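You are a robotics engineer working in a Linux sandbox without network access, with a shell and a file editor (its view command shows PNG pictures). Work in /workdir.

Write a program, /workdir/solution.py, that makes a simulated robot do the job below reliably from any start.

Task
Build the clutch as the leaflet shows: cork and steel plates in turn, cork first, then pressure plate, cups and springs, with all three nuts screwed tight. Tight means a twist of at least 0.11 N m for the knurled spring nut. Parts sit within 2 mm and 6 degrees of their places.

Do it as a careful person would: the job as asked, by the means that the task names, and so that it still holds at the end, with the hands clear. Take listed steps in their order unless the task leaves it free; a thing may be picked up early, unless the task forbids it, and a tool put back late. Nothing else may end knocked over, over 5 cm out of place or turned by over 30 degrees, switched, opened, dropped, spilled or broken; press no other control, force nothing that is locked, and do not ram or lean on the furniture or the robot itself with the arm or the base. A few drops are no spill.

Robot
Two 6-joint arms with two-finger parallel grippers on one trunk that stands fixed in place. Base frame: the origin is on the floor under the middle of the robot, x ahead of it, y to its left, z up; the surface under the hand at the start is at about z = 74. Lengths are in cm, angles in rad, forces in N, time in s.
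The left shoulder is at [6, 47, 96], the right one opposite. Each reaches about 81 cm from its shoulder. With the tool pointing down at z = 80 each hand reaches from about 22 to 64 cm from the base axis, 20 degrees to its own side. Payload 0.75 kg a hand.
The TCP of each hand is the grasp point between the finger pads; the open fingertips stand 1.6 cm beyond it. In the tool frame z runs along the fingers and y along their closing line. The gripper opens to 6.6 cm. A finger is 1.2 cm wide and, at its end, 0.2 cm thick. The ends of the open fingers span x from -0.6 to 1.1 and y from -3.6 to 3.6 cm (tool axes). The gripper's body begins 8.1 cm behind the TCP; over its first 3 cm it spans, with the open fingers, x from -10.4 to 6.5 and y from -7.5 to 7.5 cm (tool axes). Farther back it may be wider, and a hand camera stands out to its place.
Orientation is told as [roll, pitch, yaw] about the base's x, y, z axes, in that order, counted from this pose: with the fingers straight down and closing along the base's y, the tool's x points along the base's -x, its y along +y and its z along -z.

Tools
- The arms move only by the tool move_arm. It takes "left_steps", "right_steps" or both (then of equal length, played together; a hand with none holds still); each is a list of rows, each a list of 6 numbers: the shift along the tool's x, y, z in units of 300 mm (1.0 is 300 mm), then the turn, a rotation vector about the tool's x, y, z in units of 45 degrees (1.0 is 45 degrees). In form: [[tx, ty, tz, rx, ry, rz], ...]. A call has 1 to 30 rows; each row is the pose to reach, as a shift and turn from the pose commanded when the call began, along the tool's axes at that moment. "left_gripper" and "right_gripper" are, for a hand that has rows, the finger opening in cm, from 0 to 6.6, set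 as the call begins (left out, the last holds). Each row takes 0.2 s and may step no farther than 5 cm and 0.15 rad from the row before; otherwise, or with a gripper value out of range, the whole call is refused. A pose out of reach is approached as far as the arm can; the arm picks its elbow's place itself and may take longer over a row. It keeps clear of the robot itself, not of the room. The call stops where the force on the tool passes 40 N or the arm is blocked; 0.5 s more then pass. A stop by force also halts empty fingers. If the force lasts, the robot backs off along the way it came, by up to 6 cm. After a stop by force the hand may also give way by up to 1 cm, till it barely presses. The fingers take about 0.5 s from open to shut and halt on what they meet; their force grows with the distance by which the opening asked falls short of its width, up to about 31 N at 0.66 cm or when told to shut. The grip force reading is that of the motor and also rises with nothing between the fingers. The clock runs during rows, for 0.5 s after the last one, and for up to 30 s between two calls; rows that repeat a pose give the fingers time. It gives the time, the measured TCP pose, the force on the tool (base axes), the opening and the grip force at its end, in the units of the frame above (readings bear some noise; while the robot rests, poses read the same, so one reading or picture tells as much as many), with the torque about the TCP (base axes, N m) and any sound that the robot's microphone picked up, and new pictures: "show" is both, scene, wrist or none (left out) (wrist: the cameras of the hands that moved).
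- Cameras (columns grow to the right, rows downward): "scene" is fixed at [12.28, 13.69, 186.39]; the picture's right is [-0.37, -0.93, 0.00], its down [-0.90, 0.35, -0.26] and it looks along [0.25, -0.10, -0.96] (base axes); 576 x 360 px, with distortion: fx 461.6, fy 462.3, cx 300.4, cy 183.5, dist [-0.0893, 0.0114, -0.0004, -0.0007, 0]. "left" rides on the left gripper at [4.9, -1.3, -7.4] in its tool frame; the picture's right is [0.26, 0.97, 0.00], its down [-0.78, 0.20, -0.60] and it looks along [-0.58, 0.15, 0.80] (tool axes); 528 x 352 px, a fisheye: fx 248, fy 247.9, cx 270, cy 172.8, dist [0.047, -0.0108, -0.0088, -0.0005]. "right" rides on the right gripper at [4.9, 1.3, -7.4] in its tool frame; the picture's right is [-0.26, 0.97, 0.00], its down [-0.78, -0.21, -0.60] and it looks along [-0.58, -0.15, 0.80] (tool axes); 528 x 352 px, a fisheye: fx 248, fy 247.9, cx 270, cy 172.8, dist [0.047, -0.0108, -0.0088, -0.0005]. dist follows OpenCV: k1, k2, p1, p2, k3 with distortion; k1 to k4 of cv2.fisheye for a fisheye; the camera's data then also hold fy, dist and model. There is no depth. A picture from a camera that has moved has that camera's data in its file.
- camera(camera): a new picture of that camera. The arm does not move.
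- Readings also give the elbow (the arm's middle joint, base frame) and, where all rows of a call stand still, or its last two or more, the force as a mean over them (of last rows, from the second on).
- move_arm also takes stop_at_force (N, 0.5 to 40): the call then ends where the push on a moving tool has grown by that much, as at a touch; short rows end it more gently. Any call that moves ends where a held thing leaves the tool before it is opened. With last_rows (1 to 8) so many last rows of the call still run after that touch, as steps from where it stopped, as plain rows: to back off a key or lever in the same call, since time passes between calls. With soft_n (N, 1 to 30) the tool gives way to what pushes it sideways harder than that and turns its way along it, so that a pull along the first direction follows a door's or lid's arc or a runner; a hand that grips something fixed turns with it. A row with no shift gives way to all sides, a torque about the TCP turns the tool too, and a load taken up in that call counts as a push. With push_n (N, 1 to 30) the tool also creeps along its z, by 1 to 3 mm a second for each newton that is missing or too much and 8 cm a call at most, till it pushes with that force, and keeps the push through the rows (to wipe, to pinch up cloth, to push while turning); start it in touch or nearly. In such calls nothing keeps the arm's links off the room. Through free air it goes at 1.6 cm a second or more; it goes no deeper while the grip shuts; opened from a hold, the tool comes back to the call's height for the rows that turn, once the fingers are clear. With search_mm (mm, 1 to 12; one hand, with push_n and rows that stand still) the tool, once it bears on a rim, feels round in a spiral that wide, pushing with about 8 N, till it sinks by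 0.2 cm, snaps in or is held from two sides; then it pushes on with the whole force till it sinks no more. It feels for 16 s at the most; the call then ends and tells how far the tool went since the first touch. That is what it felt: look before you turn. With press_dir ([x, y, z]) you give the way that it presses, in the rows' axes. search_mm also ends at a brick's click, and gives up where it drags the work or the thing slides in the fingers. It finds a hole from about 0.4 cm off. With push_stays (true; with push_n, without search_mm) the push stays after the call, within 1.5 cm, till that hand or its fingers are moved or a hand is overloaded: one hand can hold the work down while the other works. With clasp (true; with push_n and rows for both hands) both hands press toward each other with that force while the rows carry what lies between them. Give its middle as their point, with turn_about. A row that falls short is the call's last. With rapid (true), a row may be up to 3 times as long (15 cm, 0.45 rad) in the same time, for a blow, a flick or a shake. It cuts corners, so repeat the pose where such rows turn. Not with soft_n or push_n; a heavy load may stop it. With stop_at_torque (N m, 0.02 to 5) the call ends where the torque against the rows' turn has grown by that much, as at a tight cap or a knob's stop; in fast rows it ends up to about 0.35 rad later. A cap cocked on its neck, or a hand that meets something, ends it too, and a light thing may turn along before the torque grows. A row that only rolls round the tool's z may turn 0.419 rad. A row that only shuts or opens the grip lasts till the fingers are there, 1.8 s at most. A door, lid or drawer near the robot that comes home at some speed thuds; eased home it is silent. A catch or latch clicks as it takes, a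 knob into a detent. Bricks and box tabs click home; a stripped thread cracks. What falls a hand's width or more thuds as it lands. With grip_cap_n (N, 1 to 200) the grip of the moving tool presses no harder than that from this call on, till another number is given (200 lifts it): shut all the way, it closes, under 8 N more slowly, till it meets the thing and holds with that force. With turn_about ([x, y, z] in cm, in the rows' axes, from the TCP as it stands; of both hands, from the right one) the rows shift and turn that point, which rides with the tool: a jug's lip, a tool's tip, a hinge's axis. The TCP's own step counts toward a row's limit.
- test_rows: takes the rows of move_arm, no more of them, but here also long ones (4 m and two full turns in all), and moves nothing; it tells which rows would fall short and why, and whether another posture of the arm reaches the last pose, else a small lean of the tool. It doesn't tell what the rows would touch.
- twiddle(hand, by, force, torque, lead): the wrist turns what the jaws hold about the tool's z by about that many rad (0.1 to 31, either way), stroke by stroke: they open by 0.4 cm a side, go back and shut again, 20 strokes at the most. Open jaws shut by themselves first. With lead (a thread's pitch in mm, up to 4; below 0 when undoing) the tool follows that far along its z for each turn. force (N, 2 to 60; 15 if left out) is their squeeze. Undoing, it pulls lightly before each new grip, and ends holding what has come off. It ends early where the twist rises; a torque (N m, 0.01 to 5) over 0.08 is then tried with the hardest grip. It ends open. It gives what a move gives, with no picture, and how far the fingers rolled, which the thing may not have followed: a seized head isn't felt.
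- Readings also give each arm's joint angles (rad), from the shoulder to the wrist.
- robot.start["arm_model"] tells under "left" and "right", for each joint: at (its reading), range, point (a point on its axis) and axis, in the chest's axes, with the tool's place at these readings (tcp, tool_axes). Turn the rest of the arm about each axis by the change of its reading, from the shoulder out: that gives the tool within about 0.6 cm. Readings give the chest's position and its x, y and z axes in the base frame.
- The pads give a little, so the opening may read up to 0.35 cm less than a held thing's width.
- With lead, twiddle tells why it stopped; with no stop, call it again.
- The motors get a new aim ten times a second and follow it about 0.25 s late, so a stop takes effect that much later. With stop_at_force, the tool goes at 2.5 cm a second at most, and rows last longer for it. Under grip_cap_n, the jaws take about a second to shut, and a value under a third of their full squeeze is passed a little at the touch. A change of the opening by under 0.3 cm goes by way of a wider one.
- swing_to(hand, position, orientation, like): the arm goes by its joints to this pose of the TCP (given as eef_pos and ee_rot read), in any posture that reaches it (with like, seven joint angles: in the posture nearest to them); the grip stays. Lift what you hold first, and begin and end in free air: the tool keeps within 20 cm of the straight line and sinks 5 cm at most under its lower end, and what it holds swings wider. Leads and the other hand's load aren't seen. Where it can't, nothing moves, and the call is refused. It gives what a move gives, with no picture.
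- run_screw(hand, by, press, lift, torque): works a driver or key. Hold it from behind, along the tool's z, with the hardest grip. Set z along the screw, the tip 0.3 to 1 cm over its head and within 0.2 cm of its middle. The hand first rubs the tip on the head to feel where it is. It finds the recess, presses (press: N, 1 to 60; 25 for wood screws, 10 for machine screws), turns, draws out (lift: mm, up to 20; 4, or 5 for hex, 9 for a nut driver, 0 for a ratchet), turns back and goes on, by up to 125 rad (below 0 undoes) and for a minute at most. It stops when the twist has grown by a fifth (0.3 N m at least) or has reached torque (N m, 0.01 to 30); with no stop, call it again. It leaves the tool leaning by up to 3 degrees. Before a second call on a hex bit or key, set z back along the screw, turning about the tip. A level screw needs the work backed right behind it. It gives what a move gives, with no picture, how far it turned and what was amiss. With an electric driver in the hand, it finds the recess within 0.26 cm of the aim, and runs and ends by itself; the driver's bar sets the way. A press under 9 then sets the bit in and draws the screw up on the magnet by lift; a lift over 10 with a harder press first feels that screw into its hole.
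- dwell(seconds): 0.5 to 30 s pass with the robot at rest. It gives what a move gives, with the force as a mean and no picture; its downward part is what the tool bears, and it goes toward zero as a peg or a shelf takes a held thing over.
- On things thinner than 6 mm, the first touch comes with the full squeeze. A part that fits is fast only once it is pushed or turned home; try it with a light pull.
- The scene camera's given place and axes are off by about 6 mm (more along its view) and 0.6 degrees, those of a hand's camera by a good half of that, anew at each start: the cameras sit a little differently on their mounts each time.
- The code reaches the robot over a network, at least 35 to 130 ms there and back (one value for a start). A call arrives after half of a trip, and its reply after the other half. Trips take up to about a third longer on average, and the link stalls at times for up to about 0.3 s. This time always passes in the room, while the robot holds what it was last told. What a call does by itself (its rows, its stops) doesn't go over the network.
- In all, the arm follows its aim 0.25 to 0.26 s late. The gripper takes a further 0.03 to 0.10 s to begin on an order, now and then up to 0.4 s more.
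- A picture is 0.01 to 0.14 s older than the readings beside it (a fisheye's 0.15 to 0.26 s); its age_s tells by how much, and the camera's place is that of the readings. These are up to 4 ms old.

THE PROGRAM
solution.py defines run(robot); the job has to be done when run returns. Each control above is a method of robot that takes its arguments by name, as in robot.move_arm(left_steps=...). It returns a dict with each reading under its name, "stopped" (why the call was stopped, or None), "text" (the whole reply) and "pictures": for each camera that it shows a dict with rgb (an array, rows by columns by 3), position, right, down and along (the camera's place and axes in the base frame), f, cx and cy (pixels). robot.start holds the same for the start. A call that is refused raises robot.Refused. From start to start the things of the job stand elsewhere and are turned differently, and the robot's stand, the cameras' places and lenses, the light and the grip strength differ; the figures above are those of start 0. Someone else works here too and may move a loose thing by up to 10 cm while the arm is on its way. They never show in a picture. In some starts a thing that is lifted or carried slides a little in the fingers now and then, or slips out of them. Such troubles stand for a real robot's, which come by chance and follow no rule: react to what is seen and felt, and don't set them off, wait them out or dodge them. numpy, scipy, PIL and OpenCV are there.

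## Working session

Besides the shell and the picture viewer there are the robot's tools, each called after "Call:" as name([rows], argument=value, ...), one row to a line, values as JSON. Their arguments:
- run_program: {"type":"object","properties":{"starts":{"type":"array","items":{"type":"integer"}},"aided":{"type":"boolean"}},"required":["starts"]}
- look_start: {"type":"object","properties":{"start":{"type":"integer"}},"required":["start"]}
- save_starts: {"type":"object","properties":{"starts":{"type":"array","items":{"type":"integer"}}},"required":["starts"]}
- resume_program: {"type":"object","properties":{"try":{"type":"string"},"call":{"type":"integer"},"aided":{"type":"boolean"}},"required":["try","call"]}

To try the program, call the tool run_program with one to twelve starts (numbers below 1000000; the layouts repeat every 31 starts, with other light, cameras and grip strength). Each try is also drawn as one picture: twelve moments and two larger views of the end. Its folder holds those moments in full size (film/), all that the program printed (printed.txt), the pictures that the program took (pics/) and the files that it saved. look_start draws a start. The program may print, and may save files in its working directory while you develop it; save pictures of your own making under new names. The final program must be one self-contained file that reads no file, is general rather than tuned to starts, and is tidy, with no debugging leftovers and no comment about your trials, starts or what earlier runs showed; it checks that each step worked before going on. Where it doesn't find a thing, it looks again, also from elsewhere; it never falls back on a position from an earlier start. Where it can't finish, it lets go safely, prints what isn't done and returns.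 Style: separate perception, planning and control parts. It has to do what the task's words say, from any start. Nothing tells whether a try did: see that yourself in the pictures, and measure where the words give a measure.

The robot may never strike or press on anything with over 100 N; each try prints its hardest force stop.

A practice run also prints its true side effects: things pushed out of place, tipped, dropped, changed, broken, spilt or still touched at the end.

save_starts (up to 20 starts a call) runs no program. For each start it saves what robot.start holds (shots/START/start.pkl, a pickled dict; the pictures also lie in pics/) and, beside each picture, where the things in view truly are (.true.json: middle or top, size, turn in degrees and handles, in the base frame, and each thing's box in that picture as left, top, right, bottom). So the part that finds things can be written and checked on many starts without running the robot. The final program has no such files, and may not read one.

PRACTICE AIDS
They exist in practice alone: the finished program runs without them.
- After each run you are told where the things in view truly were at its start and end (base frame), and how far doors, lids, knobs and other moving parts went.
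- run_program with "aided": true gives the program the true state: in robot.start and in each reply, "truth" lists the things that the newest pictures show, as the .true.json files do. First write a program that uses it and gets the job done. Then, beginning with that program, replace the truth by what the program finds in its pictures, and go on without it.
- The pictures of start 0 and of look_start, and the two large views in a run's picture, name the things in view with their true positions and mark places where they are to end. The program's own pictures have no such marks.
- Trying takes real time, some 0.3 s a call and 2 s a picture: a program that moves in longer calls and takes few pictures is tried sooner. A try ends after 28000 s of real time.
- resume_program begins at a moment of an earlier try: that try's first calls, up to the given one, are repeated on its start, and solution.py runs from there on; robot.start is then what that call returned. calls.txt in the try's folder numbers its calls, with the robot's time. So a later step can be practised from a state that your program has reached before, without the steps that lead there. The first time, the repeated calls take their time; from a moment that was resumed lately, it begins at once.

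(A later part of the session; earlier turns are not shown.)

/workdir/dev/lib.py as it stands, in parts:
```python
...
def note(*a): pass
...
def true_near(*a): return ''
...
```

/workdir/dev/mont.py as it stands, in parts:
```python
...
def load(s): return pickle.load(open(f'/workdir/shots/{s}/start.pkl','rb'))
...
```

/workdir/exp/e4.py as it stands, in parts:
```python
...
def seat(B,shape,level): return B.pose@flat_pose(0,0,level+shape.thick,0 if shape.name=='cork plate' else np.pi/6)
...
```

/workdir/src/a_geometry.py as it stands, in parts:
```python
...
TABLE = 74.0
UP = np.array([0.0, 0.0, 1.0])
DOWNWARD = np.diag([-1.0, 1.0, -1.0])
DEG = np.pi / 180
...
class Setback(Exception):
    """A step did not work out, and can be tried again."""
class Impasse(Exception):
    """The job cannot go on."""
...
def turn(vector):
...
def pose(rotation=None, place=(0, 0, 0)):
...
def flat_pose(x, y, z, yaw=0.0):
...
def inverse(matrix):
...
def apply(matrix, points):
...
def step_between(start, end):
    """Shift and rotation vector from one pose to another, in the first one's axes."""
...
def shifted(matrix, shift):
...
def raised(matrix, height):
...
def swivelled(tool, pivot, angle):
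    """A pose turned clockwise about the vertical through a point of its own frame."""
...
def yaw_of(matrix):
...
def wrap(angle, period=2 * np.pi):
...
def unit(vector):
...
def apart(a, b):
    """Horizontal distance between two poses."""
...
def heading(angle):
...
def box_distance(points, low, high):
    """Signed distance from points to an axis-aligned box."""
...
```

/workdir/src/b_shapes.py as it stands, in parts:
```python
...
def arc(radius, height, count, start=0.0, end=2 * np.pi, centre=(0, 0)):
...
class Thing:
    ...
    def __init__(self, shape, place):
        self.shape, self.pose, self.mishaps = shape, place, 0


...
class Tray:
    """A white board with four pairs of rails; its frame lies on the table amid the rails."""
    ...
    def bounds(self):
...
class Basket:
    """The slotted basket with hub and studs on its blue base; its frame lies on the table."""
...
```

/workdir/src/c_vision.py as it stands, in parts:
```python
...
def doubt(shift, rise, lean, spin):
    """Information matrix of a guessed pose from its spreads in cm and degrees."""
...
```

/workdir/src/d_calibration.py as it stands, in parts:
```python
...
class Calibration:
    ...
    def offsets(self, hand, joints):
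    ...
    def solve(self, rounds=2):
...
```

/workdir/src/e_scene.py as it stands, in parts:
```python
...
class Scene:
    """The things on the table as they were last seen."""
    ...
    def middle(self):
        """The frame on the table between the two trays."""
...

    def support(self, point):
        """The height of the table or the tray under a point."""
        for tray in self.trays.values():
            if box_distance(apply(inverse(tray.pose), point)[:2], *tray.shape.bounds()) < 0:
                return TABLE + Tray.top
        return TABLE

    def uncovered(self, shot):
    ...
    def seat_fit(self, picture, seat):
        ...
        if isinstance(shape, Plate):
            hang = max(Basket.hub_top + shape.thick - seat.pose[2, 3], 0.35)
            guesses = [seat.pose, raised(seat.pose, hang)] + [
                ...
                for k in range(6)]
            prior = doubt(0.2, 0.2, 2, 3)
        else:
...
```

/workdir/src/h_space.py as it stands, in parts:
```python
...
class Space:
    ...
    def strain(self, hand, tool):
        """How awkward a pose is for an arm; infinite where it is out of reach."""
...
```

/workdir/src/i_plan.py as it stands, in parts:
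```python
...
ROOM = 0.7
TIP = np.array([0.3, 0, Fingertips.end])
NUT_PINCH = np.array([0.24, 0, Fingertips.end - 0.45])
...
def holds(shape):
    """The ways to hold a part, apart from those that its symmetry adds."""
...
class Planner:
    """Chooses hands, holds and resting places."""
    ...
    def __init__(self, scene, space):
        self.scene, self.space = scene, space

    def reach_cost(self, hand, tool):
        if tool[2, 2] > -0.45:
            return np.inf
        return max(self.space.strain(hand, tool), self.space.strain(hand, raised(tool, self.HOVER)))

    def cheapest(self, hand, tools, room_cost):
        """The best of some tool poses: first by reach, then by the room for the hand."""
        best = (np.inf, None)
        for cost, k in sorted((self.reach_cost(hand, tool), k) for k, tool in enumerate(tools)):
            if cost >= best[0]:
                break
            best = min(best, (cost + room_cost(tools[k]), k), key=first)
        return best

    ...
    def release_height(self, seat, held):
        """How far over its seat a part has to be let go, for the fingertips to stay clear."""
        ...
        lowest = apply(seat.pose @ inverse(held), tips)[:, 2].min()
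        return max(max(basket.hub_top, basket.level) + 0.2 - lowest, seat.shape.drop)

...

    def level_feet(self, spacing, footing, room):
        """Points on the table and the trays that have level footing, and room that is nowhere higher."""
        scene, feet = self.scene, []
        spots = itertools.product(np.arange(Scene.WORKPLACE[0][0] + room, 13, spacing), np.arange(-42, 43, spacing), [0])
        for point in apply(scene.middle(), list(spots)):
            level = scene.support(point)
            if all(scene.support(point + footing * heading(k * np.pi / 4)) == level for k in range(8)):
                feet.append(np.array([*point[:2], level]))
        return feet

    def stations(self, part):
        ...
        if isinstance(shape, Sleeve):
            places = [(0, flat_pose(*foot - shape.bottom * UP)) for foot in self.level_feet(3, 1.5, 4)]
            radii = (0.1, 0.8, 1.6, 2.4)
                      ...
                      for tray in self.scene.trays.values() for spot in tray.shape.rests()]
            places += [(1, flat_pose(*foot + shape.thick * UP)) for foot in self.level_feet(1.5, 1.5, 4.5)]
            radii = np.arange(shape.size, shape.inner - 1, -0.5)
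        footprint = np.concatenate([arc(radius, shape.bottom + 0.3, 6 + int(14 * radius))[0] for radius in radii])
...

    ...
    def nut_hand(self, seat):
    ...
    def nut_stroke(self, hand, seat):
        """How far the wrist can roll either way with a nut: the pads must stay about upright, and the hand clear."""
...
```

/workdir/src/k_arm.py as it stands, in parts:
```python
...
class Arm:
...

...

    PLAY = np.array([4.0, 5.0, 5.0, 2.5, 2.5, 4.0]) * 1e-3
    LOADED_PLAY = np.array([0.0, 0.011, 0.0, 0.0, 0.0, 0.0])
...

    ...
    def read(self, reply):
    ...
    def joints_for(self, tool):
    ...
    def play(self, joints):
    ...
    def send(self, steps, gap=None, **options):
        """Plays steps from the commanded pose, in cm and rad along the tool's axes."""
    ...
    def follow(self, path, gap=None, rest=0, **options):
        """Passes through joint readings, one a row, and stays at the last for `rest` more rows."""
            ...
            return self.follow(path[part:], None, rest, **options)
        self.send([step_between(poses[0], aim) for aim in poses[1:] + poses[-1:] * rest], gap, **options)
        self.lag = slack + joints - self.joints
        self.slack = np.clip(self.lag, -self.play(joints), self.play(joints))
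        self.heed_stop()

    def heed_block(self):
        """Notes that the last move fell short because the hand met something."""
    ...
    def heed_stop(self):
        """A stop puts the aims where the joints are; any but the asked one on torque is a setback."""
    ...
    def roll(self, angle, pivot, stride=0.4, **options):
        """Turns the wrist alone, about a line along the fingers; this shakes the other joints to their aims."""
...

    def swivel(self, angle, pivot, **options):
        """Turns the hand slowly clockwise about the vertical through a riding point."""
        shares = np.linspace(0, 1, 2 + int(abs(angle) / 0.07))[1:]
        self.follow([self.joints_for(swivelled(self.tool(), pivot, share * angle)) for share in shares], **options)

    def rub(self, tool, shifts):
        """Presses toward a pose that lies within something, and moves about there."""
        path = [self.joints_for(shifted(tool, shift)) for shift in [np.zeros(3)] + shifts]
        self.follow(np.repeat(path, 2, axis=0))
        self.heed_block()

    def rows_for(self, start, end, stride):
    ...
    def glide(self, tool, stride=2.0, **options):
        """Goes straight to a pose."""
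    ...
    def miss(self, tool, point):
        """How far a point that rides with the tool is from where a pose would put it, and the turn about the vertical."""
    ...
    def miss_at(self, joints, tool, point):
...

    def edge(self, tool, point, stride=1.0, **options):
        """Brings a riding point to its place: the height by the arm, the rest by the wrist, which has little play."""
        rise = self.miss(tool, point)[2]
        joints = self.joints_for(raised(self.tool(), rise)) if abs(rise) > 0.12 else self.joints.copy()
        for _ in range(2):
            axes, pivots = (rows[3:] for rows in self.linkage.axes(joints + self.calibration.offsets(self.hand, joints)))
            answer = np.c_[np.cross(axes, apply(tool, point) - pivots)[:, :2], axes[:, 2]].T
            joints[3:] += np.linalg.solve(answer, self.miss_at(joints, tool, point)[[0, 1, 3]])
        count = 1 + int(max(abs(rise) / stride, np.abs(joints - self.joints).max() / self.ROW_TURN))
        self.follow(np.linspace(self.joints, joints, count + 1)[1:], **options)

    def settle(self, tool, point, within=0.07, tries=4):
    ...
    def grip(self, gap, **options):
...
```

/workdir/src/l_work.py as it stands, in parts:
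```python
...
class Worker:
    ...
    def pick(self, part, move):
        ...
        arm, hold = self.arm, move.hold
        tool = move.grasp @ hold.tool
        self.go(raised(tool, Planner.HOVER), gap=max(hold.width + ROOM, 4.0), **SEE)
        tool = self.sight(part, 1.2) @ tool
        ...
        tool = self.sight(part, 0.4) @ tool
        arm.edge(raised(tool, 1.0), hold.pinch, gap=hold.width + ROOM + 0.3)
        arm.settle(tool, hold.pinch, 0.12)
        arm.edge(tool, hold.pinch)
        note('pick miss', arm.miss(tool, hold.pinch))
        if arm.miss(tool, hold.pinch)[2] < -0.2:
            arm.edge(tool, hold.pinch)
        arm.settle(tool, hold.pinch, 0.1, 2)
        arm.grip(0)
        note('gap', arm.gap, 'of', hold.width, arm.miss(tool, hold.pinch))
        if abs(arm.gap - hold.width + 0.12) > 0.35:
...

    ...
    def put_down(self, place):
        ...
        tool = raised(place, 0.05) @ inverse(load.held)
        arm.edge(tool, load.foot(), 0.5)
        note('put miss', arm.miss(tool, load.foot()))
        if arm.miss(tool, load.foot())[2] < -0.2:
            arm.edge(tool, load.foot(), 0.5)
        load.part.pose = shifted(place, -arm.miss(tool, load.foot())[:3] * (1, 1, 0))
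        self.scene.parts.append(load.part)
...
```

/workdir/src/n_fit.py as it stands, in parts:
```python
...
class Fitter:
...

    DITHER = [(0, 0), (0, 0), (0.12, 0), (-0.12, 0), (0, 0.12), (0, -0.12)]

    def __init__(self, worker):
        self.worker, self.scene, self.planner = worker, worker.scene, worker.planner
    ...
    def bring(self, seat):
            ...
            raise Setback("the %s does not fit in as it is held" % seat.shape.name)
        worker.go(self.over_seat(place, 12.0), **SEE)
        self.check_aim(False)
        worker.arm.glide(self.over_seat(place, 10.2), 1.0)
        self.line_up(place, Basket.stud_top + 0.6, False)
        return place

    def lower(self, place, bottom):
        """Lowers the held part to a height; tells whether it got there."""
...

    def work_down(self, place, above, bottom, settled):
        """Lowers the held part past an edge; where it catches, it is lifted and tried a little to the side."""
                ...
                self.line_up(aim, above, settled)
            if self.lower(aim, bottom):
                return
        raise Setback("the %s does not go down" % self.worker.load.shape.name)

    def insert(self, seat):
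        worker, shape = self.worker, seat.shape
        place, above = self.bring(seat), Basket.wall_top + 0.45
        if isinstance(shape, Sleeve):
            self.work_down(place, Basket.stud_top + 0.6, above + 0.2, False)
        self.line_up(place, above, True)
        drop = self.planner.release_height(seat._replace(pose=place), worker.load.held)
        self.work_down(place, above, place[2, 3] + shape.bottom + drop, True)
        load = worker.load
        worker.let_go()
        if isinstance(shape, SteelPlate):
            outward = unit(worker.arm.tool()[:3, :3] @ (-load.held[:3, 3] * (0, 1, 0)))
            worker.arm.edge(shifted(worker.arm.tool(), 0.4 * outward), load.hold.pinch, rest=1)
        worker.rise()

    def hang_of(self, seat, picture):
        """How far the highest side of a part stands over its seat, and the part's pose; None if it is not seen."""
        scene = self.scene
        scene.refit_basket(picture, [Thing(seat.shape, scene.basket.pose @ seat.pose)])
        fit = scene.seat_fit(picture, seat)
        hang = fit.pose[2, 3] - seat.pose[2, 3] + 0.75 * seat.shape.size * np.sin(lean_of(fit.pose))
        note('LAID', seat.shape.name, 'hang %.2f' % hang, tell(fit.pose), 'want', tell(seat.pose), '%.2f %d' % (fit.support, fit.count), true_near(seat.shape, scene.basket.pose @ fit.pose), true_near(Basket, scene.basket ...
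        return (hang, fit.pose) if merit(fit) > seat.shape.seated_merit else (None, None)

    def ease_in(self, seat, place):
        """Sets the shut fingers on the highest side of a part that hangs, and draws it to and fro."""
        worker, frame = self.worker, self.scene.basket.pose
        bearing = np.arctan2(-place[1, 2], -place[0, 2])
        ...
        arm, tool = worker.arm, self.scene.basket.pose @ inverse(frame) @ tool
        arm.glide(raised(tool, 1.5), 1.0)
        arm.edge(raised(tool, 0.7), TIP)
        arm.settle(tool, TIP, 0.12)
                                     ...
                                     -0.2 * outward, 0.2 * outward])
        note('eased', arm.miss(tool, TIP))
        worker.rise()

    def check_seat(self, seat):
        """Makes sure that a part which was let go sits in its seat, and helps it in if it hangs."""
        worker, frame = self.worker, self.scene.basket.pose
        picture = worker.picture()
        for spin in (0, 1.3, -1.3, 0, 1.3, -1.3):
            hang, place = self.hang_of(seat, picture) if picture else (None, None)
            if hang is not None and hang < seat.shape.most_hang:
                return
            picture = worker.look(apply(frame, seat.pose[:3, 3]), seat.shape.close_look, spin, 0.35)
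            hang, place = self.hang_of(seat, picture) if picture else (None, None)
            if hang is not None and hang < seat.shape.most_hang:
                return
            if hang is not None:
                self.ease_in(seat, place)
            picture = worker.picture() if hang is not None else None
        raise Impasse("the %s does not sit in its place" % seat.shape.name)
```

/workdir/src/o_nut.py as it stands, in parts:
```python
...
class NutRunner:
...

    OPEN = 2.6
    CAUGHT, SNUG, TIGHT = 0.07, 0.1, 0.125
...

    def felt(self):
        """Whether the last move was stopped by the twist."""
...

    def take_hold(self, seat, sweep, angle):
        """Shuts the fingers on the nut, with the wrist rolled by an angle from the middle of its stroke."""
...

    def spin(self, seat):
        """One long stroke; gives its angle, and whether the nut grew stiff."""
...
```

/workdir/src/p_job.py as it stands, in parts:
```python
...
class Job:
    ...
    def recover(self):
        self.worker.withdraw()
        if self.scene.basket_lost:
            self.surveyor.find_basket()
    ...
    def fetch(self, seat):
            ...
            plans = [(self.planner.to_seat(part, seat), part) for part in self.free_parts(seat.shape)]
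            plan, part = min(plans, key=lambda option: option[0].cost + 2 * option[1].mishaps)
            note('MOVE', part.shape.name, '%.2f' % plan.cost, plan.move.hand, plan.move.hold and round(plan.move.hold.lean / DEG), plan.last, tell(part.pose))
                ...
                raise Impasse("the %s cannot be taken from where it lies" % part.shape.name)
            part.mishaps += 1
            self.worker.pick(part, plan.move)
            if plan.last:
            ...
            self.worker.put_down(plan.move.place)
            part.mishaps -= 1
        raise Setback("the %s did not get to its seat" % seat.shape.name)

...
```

View /workdir/v/a.png

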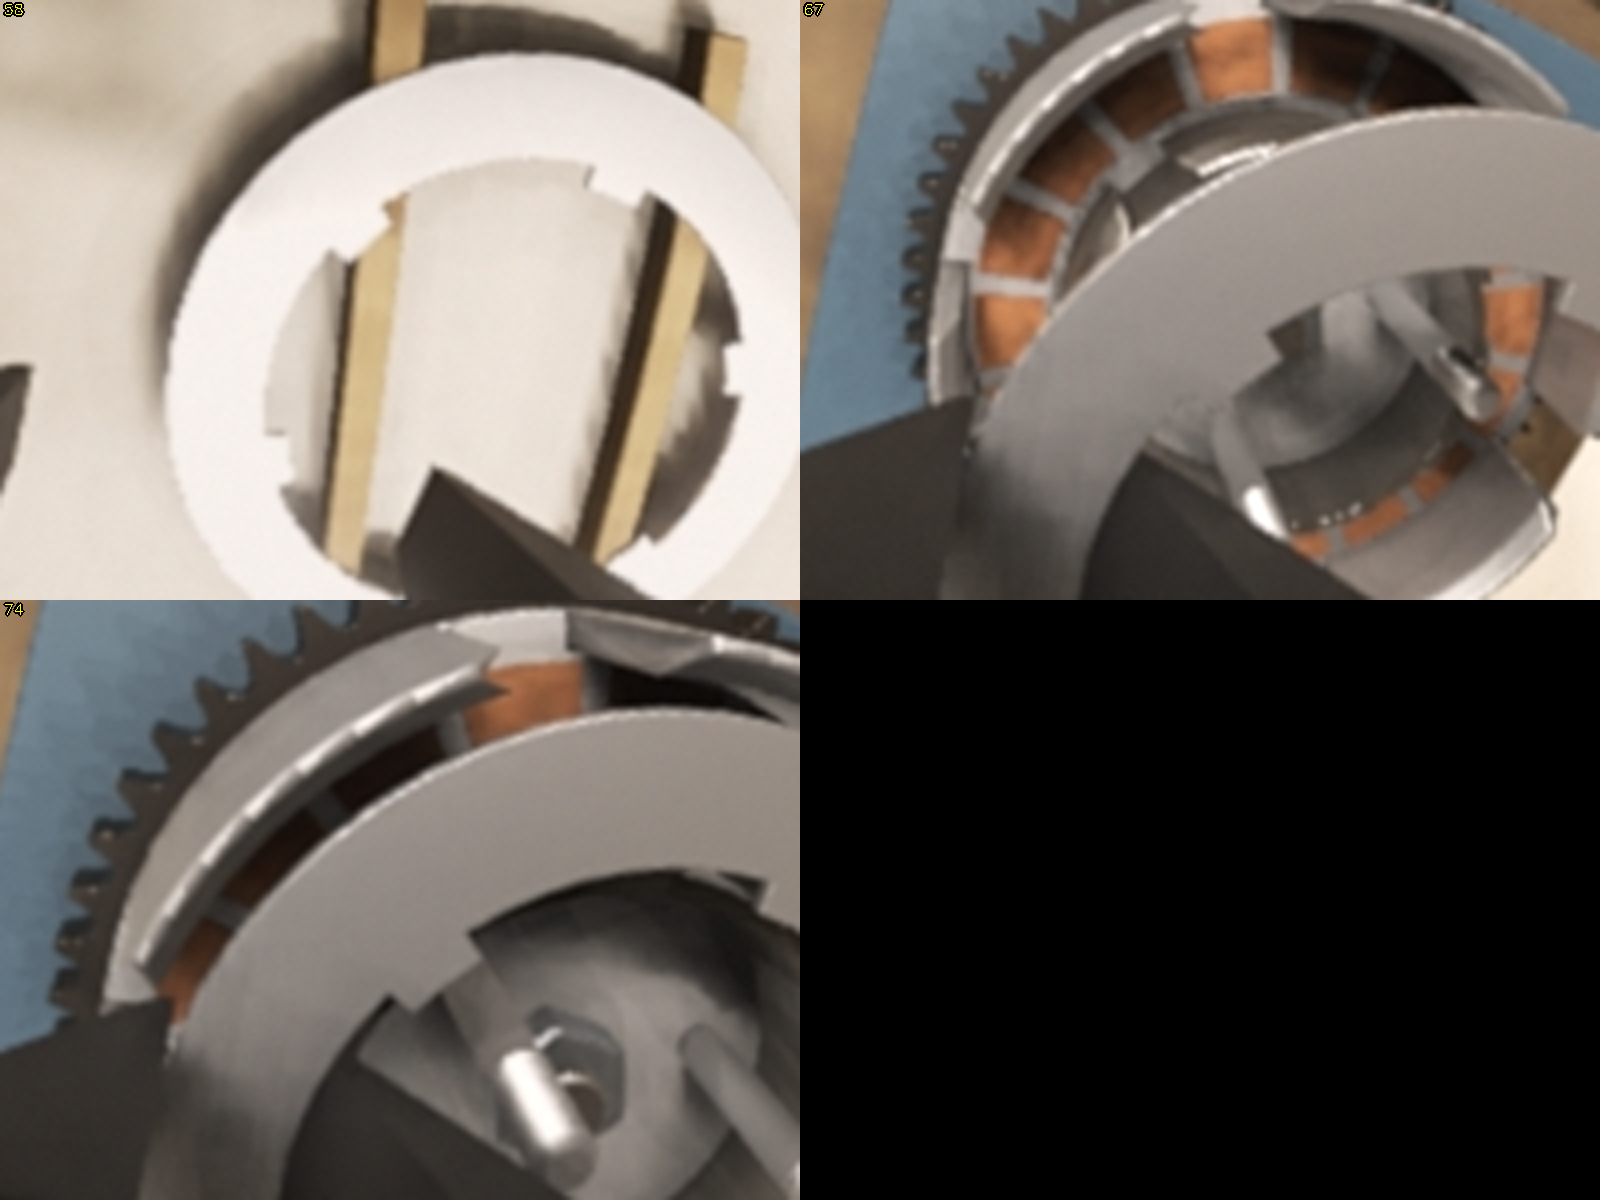

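```bash
cd /workdir; cp -r src /tmp/src_021; python3 - <<'E'
import re
def sub(f,a,b):
    s=open(f).read(); assert s.count(a)==1,(f,a,s.count(a)); open(f,'w').write(s.replace(a,b))
f='src/k_arm.py'
sub(f,"PLAY = np.array([4.0, 5.0, 5.0, 2.5, 2.5, 4.0]) * 1e-3","PLAY = np.array([2.5, 5.0, 5.0, 1.5, 1.5, 4.0]) * 1e-3")
sub(f,'''        self.send([step_between(poses[0], aim) for aim in poses[1:] + poses[-1:] * rest], gap, **options)
        self.lag = slack + joints - self.joints
        self.slack = np.clip(self.lag, -self.play(joints), self.play(joints))
        self.heed_stop()
''','''        before, play = self.joints, self.play(joints)
        self.send([step_between(poses[0], aim) for aim in poses[1:] + poses[-1:] * rest], gap, **options)
        self.lag = slack + joints - self.joints
        driven = (np.abs(slack) > 0.9 * play) & (np.abs(self.joints - before) > 1.5e-3)
        self.slack = np.clip(self.lag, -play, play)
        self.slack += 0.6 * driven * (slack - self.slack)
        self.heed_stop()
''')
sub(f,'''    def swivel(self, angle, pivot, **options):
        """Turns the hand slowly clockwise about the vertical through a riding point."""
        shares = np.linspace(0, 1, 2 + int(abs(angle) / 0.07))[1:]
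        self.follow([self.joints_for(swivelled(self.tool(), pivot, share * angle)) for share in shares], **options)

    def rub(self, tool, shifts):
        """Presses toward a pose that lies within something, and moves about there."""
        path = [self.joints_for(shifted(tool, shift)) for shift in [np.zeros(3)] + shifts]
        self.follow(np.repeat(path, 2, axis=0))
        self.heed_block()
''','''    def swivel(self, angle, pivot, press=0.0, **options):
        """Turns the hand slowly clockwise about the vertical through a riding point, aiming lower by `press`."""
        shares, tool = np.linspace(0, 1, 2 + int(abs(angle) / 0.07))[1:], raised(self.tool(), -press)
        self.follow([self.joints_for(swivelled(tool, pivot, share * angle)) for share in shares], **options)

    def stir(self, tool, point, heights, radii):
        """Circles a riding point about its place by the wrist, while the arm takes it through heights over it."""
        start, path = raised(self.tool(), self.miss(tool, point)[2]), []
        for k, (height, radius) in enumerate(zip(heights, radii)):
            path.append(self.nudged(self.joints_for(raised(start, height)), shifted(tool, radius * heading(k)), point))
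        self.follow(path)
        self.heed_block()
''')
sub(f,'''    def edge(self, tool, point, stride=1.0, **options):
        """Brings a riding point to its place: the height by the arm, the rest by the wrist, which has little play."""
        rise = self.miss(tool, point)[2]
        joints = self.joints_for(raised(self.tool(), rise)) if abs(rise) > 0.12 else self.joints.copy()
        for _ in range(2):
            axes, pivots = (rows[3:] for rows in self.linkage.axes(joints + self.calibration.offsets(self.hand, joints)))
            answer = np.c_[np.cross(axes, apply(tool, point) - pivots)[:, :2], axes[:, 2]].T
            joints[3:] += np.linalg.solve(answer, self.miss_at(joints, tool, point)[[0, 1, 3]])
        count = 1 + int(max(abs(rise) / stride, np.abs(joints - self.joints).max() / self.ROW_TURN))
        self.follow(np.linspace(self.joints, joints, count + 1)[1:], **options)
''','''    def nudged(self, joints, tool, point):
        """Joint readings with the wrist so changed that a riding point is over its place."""
        joints = joints.copy()
        for _ in range(2):
            axes, pivots = (rows[3:] for rows in self.linkage.axes(joints + self.calibration.offsets(self.hand, joints)))
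            answer = np.c_[np.cross(axes, apply(tool, point) - pivots)[:, :2], axes[:, 2]].T
            joints[3:] += np.linalg.solve(answer, self.miss_at(joints, tool, point)[[0, 1, 3]])
        return joints

    def edge(self, tool, point, stride=1.0, **options):
        """Brings a riding point to its place: the height by the arm, the rest by the wrist, which has little play."""
        rise = self.miss(tool, point)[2]
        joints = self.nudged(self.joints_for(raised(self.tool(), rise)) if abs(rise) > 0.12 else self.joints, tool, point)
        count = 1 + int(max(abs(rise) / stride, np.abs(joints - self.joints).max() / self.ROW_TURN))
        self.follow(np.linspace(self.joints, joints, count + 1)[1:], **options)
        note('    edge %.2f' % rise, self.miss(tool, point))

    def descend(self, tool, point):
        """Lowers a riding point to its place in ever shorter steps; tells whether nothing stopped it short."""
        shortfall, surplus = 0.0, np.zeros(6)
        for _ in range(5):
            left = -self.miss(tool, point)[2]
            if left < 0.13 or shortfall > 0.7:
                break
            aim = raised(tool, min(0.25 * left, 0.35) * (left > 0.2))
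            self.edge(aim, point, 0.4)
            shortfall += max(-self.miss(aim, point)[2], 0)
            surplus += self.lag - self.slack
        if shortfall > 0.7:
            self.slack = self.slack + surplus
        return self.miss(tool, point)[2] > -0.3

    def alight(self, tool, point, within):
        """Comes down to a pose in free air, from above again if it sank too far."""
        for _ in range(3):
            self.descend(tool, point)
            self.settle(tool, point, 0.1, 2)
            if self.miss(tool, point)[2] < within:
                return
            self.edge(raised(tool, 0.1), point, 0.4)
''')
f='src/l_work.py'
sub(f,'''        arm.edge(raised(tool, 1.0), hold.pinch, gap=hold.width + ROOM + 0.3)
        arm.settle(tool, hold.pinch, 0.12)
        arm.edge(tool, hold.pinch)
        note('pick miss', arm.miss(tool, hold.pinch))
        if arm.miss(tool, hold.pinch)[2] < -0.2:
            arm.edge(tool, hold.pinch)
        arm.settle(tool, hold.pinch, 0.1, 2)
        arm.grip(0)
''','''        arm.edge(raised(tool, 1.1), hold.pinch, gap=hold.width + ROOM + 0.3)
        arm.settle(tool, hold.pinch, 0.2)
        arm.alight(tool, hold.pinch, 0.17 if isinstance(part.shape, Plate) else 0.3)
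        arm.grip(0)
''')
sub(f,'''        tool = move.grasp @ hold.tool
        self.go(''','''        tool = self.planner.attempt = move.grasp @ hold.tool
        self.go(''')
sub(f,'''        arm.edge(tool, load.foot(), 0.5)
        note('put miss', arm.miss(tool, load.foot()))
        if arm.miss(tool, load.foot())[2] < -0.2:
            arm.edge(tool, load.foot(), 0.5)
''','''        arm.descend(tool, load.foot())
        note('put miss', arm.miss(tool, load.foot()))
''')
f='src/b_shapes.py'
sub(f,"self.shape, self.pose, self.mishaps = shape, place, 0","self.shape, self.pose = shape, place")
f='src/p_job.py'
sub(f,"plan, part = min(plans, key=lambda option: option[0].cost + 2 * option[1].mishaps)","plan, part = min(plans, key=lambda option: option[0].cost)")
sub(f,"            part.mishaps += 1\n","")
sub(f,"            part.mishaps -= 1\n","")
sub(f,'''        self.worker.withdraw()
        if self.scene.basket_lost''','''        self.planner.shun_attempt()
        self.worker.withdraw()
        if self.scene.basket_lost''')
f='src/i_plan.py'
sub(f,'''        self.scene, self.space = scene, space

    def reach_cost(self, hand, tool):
        if tool[2, 2] > -0.45:
            return np.inf
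        return max(self.space.strain(hand, tool), self.space.strain(hand, raised(tool, self.HOVER)))
''','''        self.scene, self.space = scene, space
        self.attempt, self.shunned = None, []

    def shun_attempt(self):
        """Makes the tool pose of the last attempt dear, so that the next is made in another way."""
        self.shunned += [] if self.attempt is None else [self.attempt]
        self.attempt = None

    def reach_cost(self, hand, tool):
        if tool[2, 2] > -0.45:
            return np.inf
        failures = sum(apart(tool, other) < 1.5 and np.trace(tool[:3, :3].T @ other[:3, :3]) > 2.75
                       for other in self.shunned)
        return failures + max(self.space.strain(hand, tool), self.space.strain(hand, raised(tool, self.HOVER)))
''')
sub(f,'''    def level_feet(self, spacing, footing, room):
        """Points on the table and the trays that have level footing, and room that is nowhere higher."""
        scene, feet = self.scene, []
        spots = itertools.product(np.arange(Scene.WORKPLACE[0][0] + room, 13, spacing), np.arange(-42, 43, spacing), [0])
        for point in apply(scene.middle(), list(spots)):
            level = scene.support(point)
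            if all(scene.support(point + footing * heading(k * np.pi / 4)) == level for k in range(8)):
                feet.append(np.array([*point[:2], level]))
        return feet
''','''    def level_feet(self, spacing, footing, overhang=0):
        """Points on the table and the trays round which a circle lies level, but for some twelfths of it in a row."""
        spots = itertools.product(np.arange(Scene.WORKPLACE[0][0] + 4.5, 13, spacing), np.arange(-42, 43, spacing), [0])
        points = apply(self.scene.middle(), list(spots))
        levels = self.scene.support(points[:, None] + arc(footing, 0, 12)[0])
        points[:, 2] = levels.max(axis=1)
        low = levels < points[:, 2:]
        return points[~np.all([np.roll(low, k, axis=1) for k in range(overhang + 1)], axis=0).any(axis=1)]
''')
sub(f,"self.level_feet(3, 1.5, 4)]","self.level_feet(3, 1.5)]")
sub(f,'''            places += [(1, flat_pose(*foot + shape.thick * UP)) for foot in self.level_feet(1.5, 1.5, 4.5)]
''','''            places += [(1, flat_pose(*foot + shape.thick * UP)) for foot in self.level_feet(1.5, 4.3, 4)]
''')
f='src/e_scene.py'
sub(f,'''    def support(self, point):
        """The height of the table or the tray under a point."""
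        for tray in self.trays.values():
            if box_distance(apply(inverse(tray.pose), point)[:2], *tray.shape.bounds()) < 0:
                return TABLE + Tray.top
        return TABLE
''','''    def support(self, points):
        """The height of the table or the tray under points."""
        return TABLE + Tray.top * np.any([box_distance(apply(inverse(tray.pose), points)[..., :2], *tray.shape.bounds()) < 0
                                          for tray in self.trays.values()], axis=0)
''')
E
grep -n "mishaps" src/*.py dev/p1.py; cat src/a_geometry.py | sed -n 1,202p
```

```text
import itertools
from collections import namedtuple

import cv2
import numpy as np
from scipy.spatial.transform import Rotation

cv2.setNumThreads(1)

TABLE = 74.0
UP = np.array([0.0, 0.0, 1.0])
DOWNWARD = np.diag([-1.0, 1.0, -1.0])
DEG = np.pi / 180
SIDES = {"left": 1, "right": -1}


class Setback(Exception):
    """A step did not work out, and can be tried again."""


class Impasse(Exception):
    """The job cannot go on."""


def first(option):
    return option[0]


# --------------------------------------------------------------------------
# Geometry: poses are 4 x 4 matrices, lengths are in cm
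# --------------------------------------------------------------------------

def turn(vector):
    return cv2.Rodrigues(np.asarray(vector, float))[0]


def turn_vector(rotation):
    return Rotation.from_matrix(rotation).as_rotvec()


def rot_x(angle):
    c, s = np.cos(angle), np.sin(angle)
    return np.array([[1, 0, 0], [0, c, -s], [0, s, c]])


def rot_y(angle):
    c, s = np.cos(angle), np.sin(angle)
    return np.array([[c, 0, s], [0, 1, 0], [-s, 0, c]])


def rot_z(angle):
    c, s = np.cos(angle), np.sin(angle)
    return np.array([[c, -s, 0], [s, c, 0], [0, 0, 1]])


def pose(rotation=None, place=(0, 0, 0)):
    matrix = np.eye(4)
    if rotation is not None:
        matrix[:3, :3] = rotation
    matrix[:3, 3] = place
    return matrix


def flat_pose(x, y, z, yaw=0.0):
    return pose(rot_z(yaw), (x, y, z))


def inverse(matrix):
    return pose(matrix[:3, :3].T, -matrix[:3, :3].T @ matrix[:3, 3])


def apply(matrix, points):
    return np.asarray(points) @ matrix[:3, :3].T + matrix[:3, 3]


def step_pose(step):
    """The pose of a shift and a rotation vector."""
    return pose(turn(step[3:]), step[:3])


def step_between(start, end):
    """Shift and rotation vector from one pose to another, in the first one's axes."""
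    change = inverse(start) @ end
    return np.r_[change[:3, 3], turn_vector(change[:3, :3])]


def blend(start, end, share):
    return start @ step_pose(share * step_between(start, end))


def shifted(matrix, shift):
    return pose(matrix[:3, :3], matrix[:3, 3] + shift)


def raised(matrix, height):
    return shifted(matrix, height * UP)


def rolled(tool, pivot, angle):
    """A pose turned about a line along its z through a point of its own frame."""
    return tool @ pose(rot_z(angle), pivot - rot_z(angle) @ pivot)


def swivelled(tool, pivot, angle):
    """A pose turned clockwise about the vertical through a point of its own frame."""
    centre = apply(tool, pivot)
    return pose(rot_z(-angle), centre - rot_z(-angle) @ centre) @ tool


def yaw_of(matrix):
    return np.arctan2(matrix[1, 0] - matrix[0, 1], matrix[0, 0] + matrix[1, 1])


def lean_of(matrix):
    """Angle between a pose's z axis and the vertical."""
    return np.arccos(np.clip(matrix[2, 2], -1, 1))


def wrap(angle, period=2 * np.pi):
    return (angle + period / 2) % period - period / 2


def unit(vector):
    return vector / (np.linalg.norm(vector, axis=-1, keepdims=True) + 1e-12)


def apart(a, b):
    """Horizontal distance between two poses."""
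    return np.hypot(*(a[:2, 3] - b[:2, 3]))


def heading(angle):
    return np.array([np.cos(angle), np.sin(angle), 0.0])


def box_distance(points, low, high):
    """Signed distance from points to an axis-aligned box."""
    excess = np.maximum(np.asarray(low) - points, points - np.asarray(high))
    return np.linalg.norm(np.maximum(excess, 0), axis=-1) + np.minimum(excess.max(-1), 0)


def cylinder_distance(points, radius, low, high):
    """Signed distance from points to a cylinder about the z axis."""
    across = np.hypot(points[..., 0], points[..., 1]) - radius
    along = np.maximum(low - points[..., 2], points[..., 2] - high)
    outside = np.hypot(np.maximum(across, 0), np.maximum(along, 0))
    return outside + np.minimum(np.maximum(across, along), 0)


class Linkage:
    """Kinematics of one arm.

    Its joints are heading, shoulder (from upright), elbow (from straight),
    forearm roll, wrist pitch and wrist roll.
    """

    def __init__(self, model, chest):
        points = np.array(model["point"])
        self.shoulder = points[1] + chest
        self.upper = np.linalg.norm(points[3] - points[1])
        self.fore = np.linalg.norm(points[5] - points[3])
        self.hand = np.linalg.norm(model["tcp"] - points[5])

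    def forward(self, q):
        upper = rot_z(q[0]) @ rot_y(q[1])
        fore = upper @ rot_y(q[2])
        hand = fore @ rot_z(q[3]) @ rot_y(q[4]) @ rot_z(q[5])
        reach = self.upper * upper[:, 2] + self.fore * fore[:, 2] + self.hand * hand[:, 2]
        return pose(hand, self.shoulder + reach)

    def axes(self, q):
        """The direction of each joint's axis and a point on it."""
        turns, frame = [], np.eye(3)
        for angle, about in zip(q, (rot_z, rot_y, rot_y, rot_z, rot_y, rot_z)):
            frame = frame @ about(angle)
            turns.append(frame)
        elbow = self.shoulder + self.upper * turns[1][:, 2]
        wrist = elbow + self.fore * turns[2][:, 2]
        return (np.array([frame[:, k] for frame, k in zip(turns, (2, 1, 1, 2, 1, 2))]),
                np.array([self.shoulder, self.shoulder, elbow, wrist, wrist, wrist]))

    def joints(self, tool, least_elbow=0.0):
        """The joints for a pose, or for the nearest one that leaves the elbow so much bent."""
        wrist = tool[:3, 3] - self.hand * tool[:3, 2] - self.shoulder
        cosine = (wrist @ wrist - self.upper ** 2 - self.fore ** 2) / (2 * self.upper * self.fore)
        elbow = np.arccos(np.clip(cosine, -1, np.cos(least_elbow)))
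        shoulder = np.arctan2(np.hypot(wrist[0], wrist[1]), wrist[2]) - np.arctan2(
            self.fore * np.sin(elbow), self.upper + self.fore * np.cos(elbow))
        bearing = np.arctan2(wrist[1], wrist[0])
        hand = (rot_z(bearing) @ rot_y(shoulder + elbow)).T @ tool[:3, :3]
        return np.array([bearing, shoulder, elbow, np.arctan2(hand[1, 2], hand[0, 2]),
                         np.arccos(np.clip(hand[2, 2], -1, 1)),
                         np.arctan2(hand[2, 1], -hand[2, 0])])

    def levers(self, q):
        """How far the hand lies out from the shoulder, the elbow and the wrist, in arm lengths."""
        hand = 0.4 * self.hand * (np.sin(q[1] + q[2]) * np.cos(q[4])
                                  + np.cos(q[1] + q[2]) * np.sin(q[4]) * np.cos(q[3]))
        fore = hand + self.fore * np.sin(q[1] + q[2])
        return np.array([fore + self.upper * np.sin(q[1]), fore, hand]) / (self.upper + self.fore)
```

```bash
cd /workdir; python3 - <<'E'
def sub(f,a,b):
    s=open(f).read(); assert s.count(a)==1,(f,a,s.count(a)); open(f,'w').write(s.replace(a,b))
def between(f,a,b,new):
    s=open(f).read(); i=s.index(a); j=s.index(b,i) if b else len(s); open(f,'w').write(s[:i]+new+s[j:])
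f='src/n_fit.py'
between(f,"    def lower(self, place, bottom):","    def work_down","")
sub(f,'''            if self.lower(aim, bottom):
                return
''','''            if self.worker.arm.descend(self.over_seat(aim, bottom), self.worker.load.foot()):
                note('lowered', self.worker.arm.miss(self.over_seat(aim, bottom), self.worker.load.foot()))
                return
''')
sub(f,'''        worker.go(self.over_seat(place, 12.0), **SEE)
''','''        self.planner.attempt = self.over_seat(place, 12.0)
        worker.go(self.over_seat(place, 12.0), **SEE)
''')
sub(f,"self.line_up(place, Basket.stud_top + 0.6, False)\n        return place","self.line_up(place, self.OVER_STUDS, False)\n        return place")
sub(f,'''    DITHER = [(0, 0), (0, 0), (0.12, 0), (-0.12, 0), (0, 0.12), (0, -0.12)]
''','''    DITHER = [(0, 0), (0, 0), (0.12, 0), (-0.12, 0), (0, 0.12), (0, -0.12)]
    OVER_STUDS, OVER_WALL = Basket.stud_top + 0.7, Basket.wall_top + 0.55
''')
between(f,"    def insert(self, seat):","    def hang_of",'''    def insert(self, seat):
        worker, shape = self.worker, seat.shape
        place = self.bring(seat)
        if isinstance(shape, Sleeve):
            self.work_down(place, self.OVER_STUDS, self.OVER_WALL + 0.1, False)
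        self.line_up(place, self.OVER_WALL, True)
        bottom = place[2, 3] + shape.bottom + self.planner.release_height(seat._replace(pose=place), worker.load.held)
        self.work_down(place, self.OVER_WALL, bottom, True)
        if isinstance(shape, SteelPlate):
            self.hook(self.over_seat(place, bottom))
        worker.let_go()
        worker.rise()

    def hook(self, tool):
        """Dips the far side of a held steel plate and draws it against the hub, which frees the teeth on the near side."""
        arm, load = self.worker.arm, self.worker.load
        pinch = apply(tool, load.hold.pinch)
        outward = unit((pinch - apply(tool, load.foot())) * (1, 1, 0))
        dip = turn(4 * DEG * np.cross(outward, UP))
        tool = pose(dip, pinch - dip @ pinch) @ tool
        arm.glide(shifted(tool, -0.1 * outward), 1.0)
        arm.edge(shifted(tool, 0.3 * outward), load.hold.pinch, rest=1)
        note('hooked', arm.miss(tool, load.hold.pinch), outward)

''')
between(f,"    def ease_in(self, seat, place):",'        worker, frame','''    def ease_in(self, seat, place, depth):
        """Sets the shut fingers on the highest side of a part that hangs, and stirs it while they sink to a depth."""
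''')
between(f,"        arm.glide(raised(tool, 1.5), 1.0)\n        arm.edge(raised(tool, 0.7), TIP)","        note('eased'",'''        arm.glide(raised(tool, 1.6), 1.0)
        arm.descend(raised(tool, 0.4), TIP)
        arm.stir(tool, TIP, np.linspace(0.3, -depth, 50), np.full(50, 0.45))
''')
between(f,"    def check_seat(self, seat):",None,'''    def check_seat(self, seat):
        """Makes sure that a part which was let go sits in its seat, and helps it in if it hangs."""
        worker, frame = self.worker, self.scene.basket.pose
        picture, depth = worker.picture(), 0.45
        for spin in (0, 1.3, -1.3) * 2:
            hang, place = self.hang_of(seat, picture) if picture else (None, None)
            if hang is not None and hang < seat.shape.most_hang:
                return
            picture = worker.look(apply(frame, seat.pose[:3, 3]), seat.shape.close_look, spin, 0.35)
            hang, place = self.hang_of(seat, picture) if picture else (None, None)
            if hang is not None and hang < seat.shape.most_hang:
                return
            if hang is not None:
                self.ease_in(seat, place, depth)
                depth = min(depth + 0.15, 0.8)
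            picture = worker.picture() if hang is not None else None
        raise Impasse("the %s does not sit in its place" % seat.shape.name)


''')
sub('src/i_plan.py',"basket.level) + 0.2 - lowest","basket.level) + 0.15 - lowest")
f='src/e_scene.py'
between(f,"            hang = max(Basket.hub_top + shape.thick","            prior = doubt(0.2, 0.2, 2, 3)",'''            hub, wall = (max(top + shape.thick - seat.pose[2, 3], 0.35) for top in (Basket.hub_top, Basket.wall_top))
            tipped = [(0.63 * hub, hub / 7.8)] if isinstance(shape, SteelPlate) else [(0.5 * wall, wall / 10.3)]
            guesses = [raised(seat.pose, rise) for rise in (0, hub, wall)] + [
                raised(pose(turn(tilt * heading(k * np.pi / 3))) @ pose(seat.pose[:3, :3]), seat.pose[2, 3] + rise)
                for k in range(6) for rise, tilt in tipped + [((hub + wall) / 2, (wall - hub) / 8.3)]]
''')
f='src/o_nut.py'
between(f,"    OPEN = 2.6","    def __init__",'''    OPEN, LIFT = 2.6, 1.3
    TIGHT, PULL, AFTER_PULL = 0.112, 0.9, 0.4
    FREE_TURNS, TIGHT_TURNS, MOST_TURNS = 5.9, 6.5, 10

''')
between(f,"    def felt(self):","    def take_hold",'''    def catch(self, place):
        """Stirs the held nut onto its stud and turns it; the thread has caught if the nut cannot be lifted then."""
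        arm, foot = self.worker.arm, self.worker.load.foot()
        tool = self.fitter.over_seat(place, Basket.stud_top)
        arm.descend(raised(tool, 0.15), foot)
        arm.stir(tool, foot, np.r_[np.linspace(0, -0.7, 5), np.linspace(-0.7, -0.9, 24)],
                 np.r_[np.zeros(5), np.linspace(0.2, 0.55, 19), 0.4, 0.3, 0.15, 0, 0])
        note('nut stirred', arm.miss(tool, foot))
        arm.swivel(Planner.FIRST_TURN, foot, 0.5)
        arm.heed_block()
        tool = arm.tool()
        note('nut turned', arm.miss(self.fitter.over_seat(place, Basket.stud_top), foot), arm.torque)
        arm.glide(raised(tool, self.LIFT), 0.4, rest=1)
        note('nut lifted', arm.miss(tool, foot))
        if arm.miss(tool, foot)[2] > 0.5 * self.LIFT:
            return False
        arm.heed_block()
        arm.glide(tool)
        return True

    def start(self, seat):
        """Gets the held nut onto the thread of its stud."""
        fitter, worker = self.fitter, self.worker
        place = fitter.bring(seat)
        for shift in fitter.DITHER[1:]:
            if self.catch(shifted(place, (*shift, 0))):
                worker.let_go()
                return worker.rise(3.0)
            worker.arm.glide(fitter.over_seat(place, fitter.OVER_STUDS + 0.9), 0.7, **SEE)
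            worker.check_load(firm=False)
            fitter.line_up(place, fitter.OVER_STUDS, False)
        raise Setback("the nut's thread did not catch")

''')
between(f,"    def spin(self, seat):",None,'''    def spin(self, seat, most):
        """One long stroke of the wrist alone; gives its angle."""
        arm = self.worker.arm
        half = min(self.planner.nut_stroke(arm.hand, seat), most / 2)
        self.take_hold(seat, 0.0, -half)
        before = arm.joints[5]
        arm.roll(2 * half, NUT_PINCH)
        note('spin %.2f of %.2f' % (arm.joints[5] - before, 2 * half), arm.reply['stopped'], arm.torque, arm.gap)
        return arm.joints[5] - before

    def pull(self, seat):
        """One short stroke truly about the stud, on till the pads slip; tells whether the twist was enough."""
        arm = self.worker.arm
        self.take_hold(seat, -(self.PULL + self.AFTER_PULL) / 2, 0.0)
        before = yaw_of(arm.tool() @ pose(DOWNWARD))
        arm.swivel(self.PULL, NUT_PINCH, stop_at_torque=self.TIGHT)
        tight = bool(arm.reply["stopped"]) or arm.torque[2] > self.TIGHT
        note('pull %.2f' % wrap(before - yaw_of(arm.tool() @ pose(DOWNWARD))), arm.reply['stopped'], arm.torque, arm.gap)
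        if arm.holds():
            arm.swivel(self.AFTER_PULL, NUT_PINCH)
            note('after', arm.torque, arm.gap)
        return tight or arm.torque[2] > self.TIGHT

    def tighten(self, seat, progress):
        """Turns a started nut till it was felt to be tight three times; `progress` counts the turns by stud."""
        worker, tight = self.worker, 0
        worker.use(self.planner.nut_hand(seat))
        while progress[seat.stud] < self.FREE_TURNS - 0.1:
            progress[seat.stud] += self.spin(seat, 2 * np.pi * (self.FREE_TURNS - progress[seat.stud])) / (2 * np.pi)
            note('turns %.2f' % progress[seat.stud])
        while tight < 3 or progress[seat.stud] < self.TIGHT_TURNS:
            if progress[seat.stud] > self.MOST_TURNS:
                break
            tight = tight + 1 if self.pull(seat) else max(tight - 0.5, 0)
            progress[seat.stud] += (self.PULL + self.AFTER_PULL) / (2 * np.pi)
            note('turns %.2f' % progress[seat.stud], tight)
        worker.arm.grip(self.OPEN)
        worker.rise()
        note('NUT DONE', true_near(Nut, self.scene.basket.pose @ seat.pose), true_near(Basket, self.scene.basket.pose))
        return tight >= 3


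''')
E
grep -h "^\[.*pull\|after\|STOPPED" runs/021_start4/notes.txt | tail -40; grep -h STOPPED runs/021*/notes.txt | cut -d' ' -f2- | cut -c1-70 | sed 's/[0-9.]\+/N/g' | sort | uniq -c
```

```text
[802] pull 0.90 False [ 0.   -0.04  0.15] 1.39
[810] STOPPED stopped in row 6 (left hand): the torque grew by the amount asked; the commanded pose is now the measured one
[816] STOPPED stopped in row 7 (left hand): the torque grew by the amount asked; the commanded pose is now the measured one
[816] pull 0.39 True [-0.02 -0.01 -0.27] 1.28
[817] after [0.01 0.02 0.12] 1.14
[823] pull 0.89 False [0.   0.03 0.15] 1.37
[829] STOPPED stopped in row 8 (left hand): the torque grew by the amount asked; the commanded pose is now the measured one
[837] pull 0.89 False [-0.04 -0.01  0.12] 1.36
[842] STOPPED stopped in row 3 (left hand): the torque grew by the amount asked; the commanded pose is now the measured one
[848] pull 0.89 False [-0.01  0.03  0.07] 0.36
[855] STOPPED stopped in row 6 (left hand): the torque grew by the amount asked; the commanded pose is now the measured one
[862] STOPPED stopped in row 6 (left hand): the torque grew by the amount asked; the commanded pose is now the measured one
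[862] pull 0.31 True [-0.01  0.02 -0.01] 1.32
[863] after [-0.02  0.16  0.11] 1.21
[869] pull 0.89 False [-0.07  0.03  0.15] 1.37
[875] STOPPED stopped in row 4 (left hand): the torque grew by the amount asked; the commanded pose is now the measured one
[883] STOPPED stopped in row 9 (left hand): the torque grew by the amount asked; the commanded pose is now the measured one
[883] pull 0.52 True [-0.06  0.02 -0.07] 1.39
[884] after [-0.04  0.05  0.2 ] 1.26
[892] pull 0.89 False [-0.1  -0.02  0.12] 1.35
[898] STOPPED stopped in row 3 (left hand): the torque grew by the amount asked; the commanded pose is now the measured one
[904] STOPPED stopped in row 5 (left hand): the torque grew by the amount asked; the commanded pose is now the measured one
[904] pull 0.30 True [ 0.07  0.06 -0.15] 1.29
[905] after [-0.02  0.01  0.21] 1.04
[911] pull 0.89 False [-0.03  0.07  0.19] 1.37
[917] STOPPED stopped in row 12 (left hand): the torque grew by the amount asked; the commanded pose is now the measured one
[925] pull 0.89 False [-0.04  0.06  0.13] 1.39
[933] STOPPED stopped in row 12 (left hand): the held thing left the tool; the commanded pose is now the measured one
[941] STOPPED stopped in row 5 (left hand): the held thing left the tool; the commanded pose is now the measured one
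[954] STOPPED stopped in row 3 (left hand): the torque grew by the amount asked; the commanded pose is now the measured one
[960] STOPPED stopped in row 6 (left hand): the torque grew by the amount asked; the commanded pose is now the measured one
[960] pull 0.29 True [-0.01  0.03 -0.07] 1.22
[961] after [-0.03 -0.02  0.04] 1.07
[966] pull 0.88 False [ 0.01 -0.04  0.17] 1.41
[972] STOPPED stopped in row 13 (left hand): the held thing left the tool; the commanded pose is now the measured one
[980] STOPPED stopped in row 6 (left hand): the torque grew by the amount asked; the commanded pose is now the measured one
[987] STOPPED stopped in row 7 (left hand): the torque grew by the amount asked; the commanded pose is now the measured one
[987] pull 0.45 True [-0.01  0.01 -0.11] 1.29
[988] after [0.02 0.03 0.23] 1.09
[994] pull 0.89 False [-0.02 -0.05  0.16] 1.38
      2 STOPPED stopped in row N (left hand): the held thing left the tool; t
      6 STOPPED stopped in row N (left hand): the held thing left the tool; th
      4 STOPPED stopped in row N (left hand): the torque grew by the amount a
     58 STOPPED stopped in row N (left hand): the torque grew by the amount as
      2 STOPPED stopped in row N (right hand): the held thing left the tool; t
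      1 STOPPED stopped in row N (right hand): the torque grew by the amount a
```

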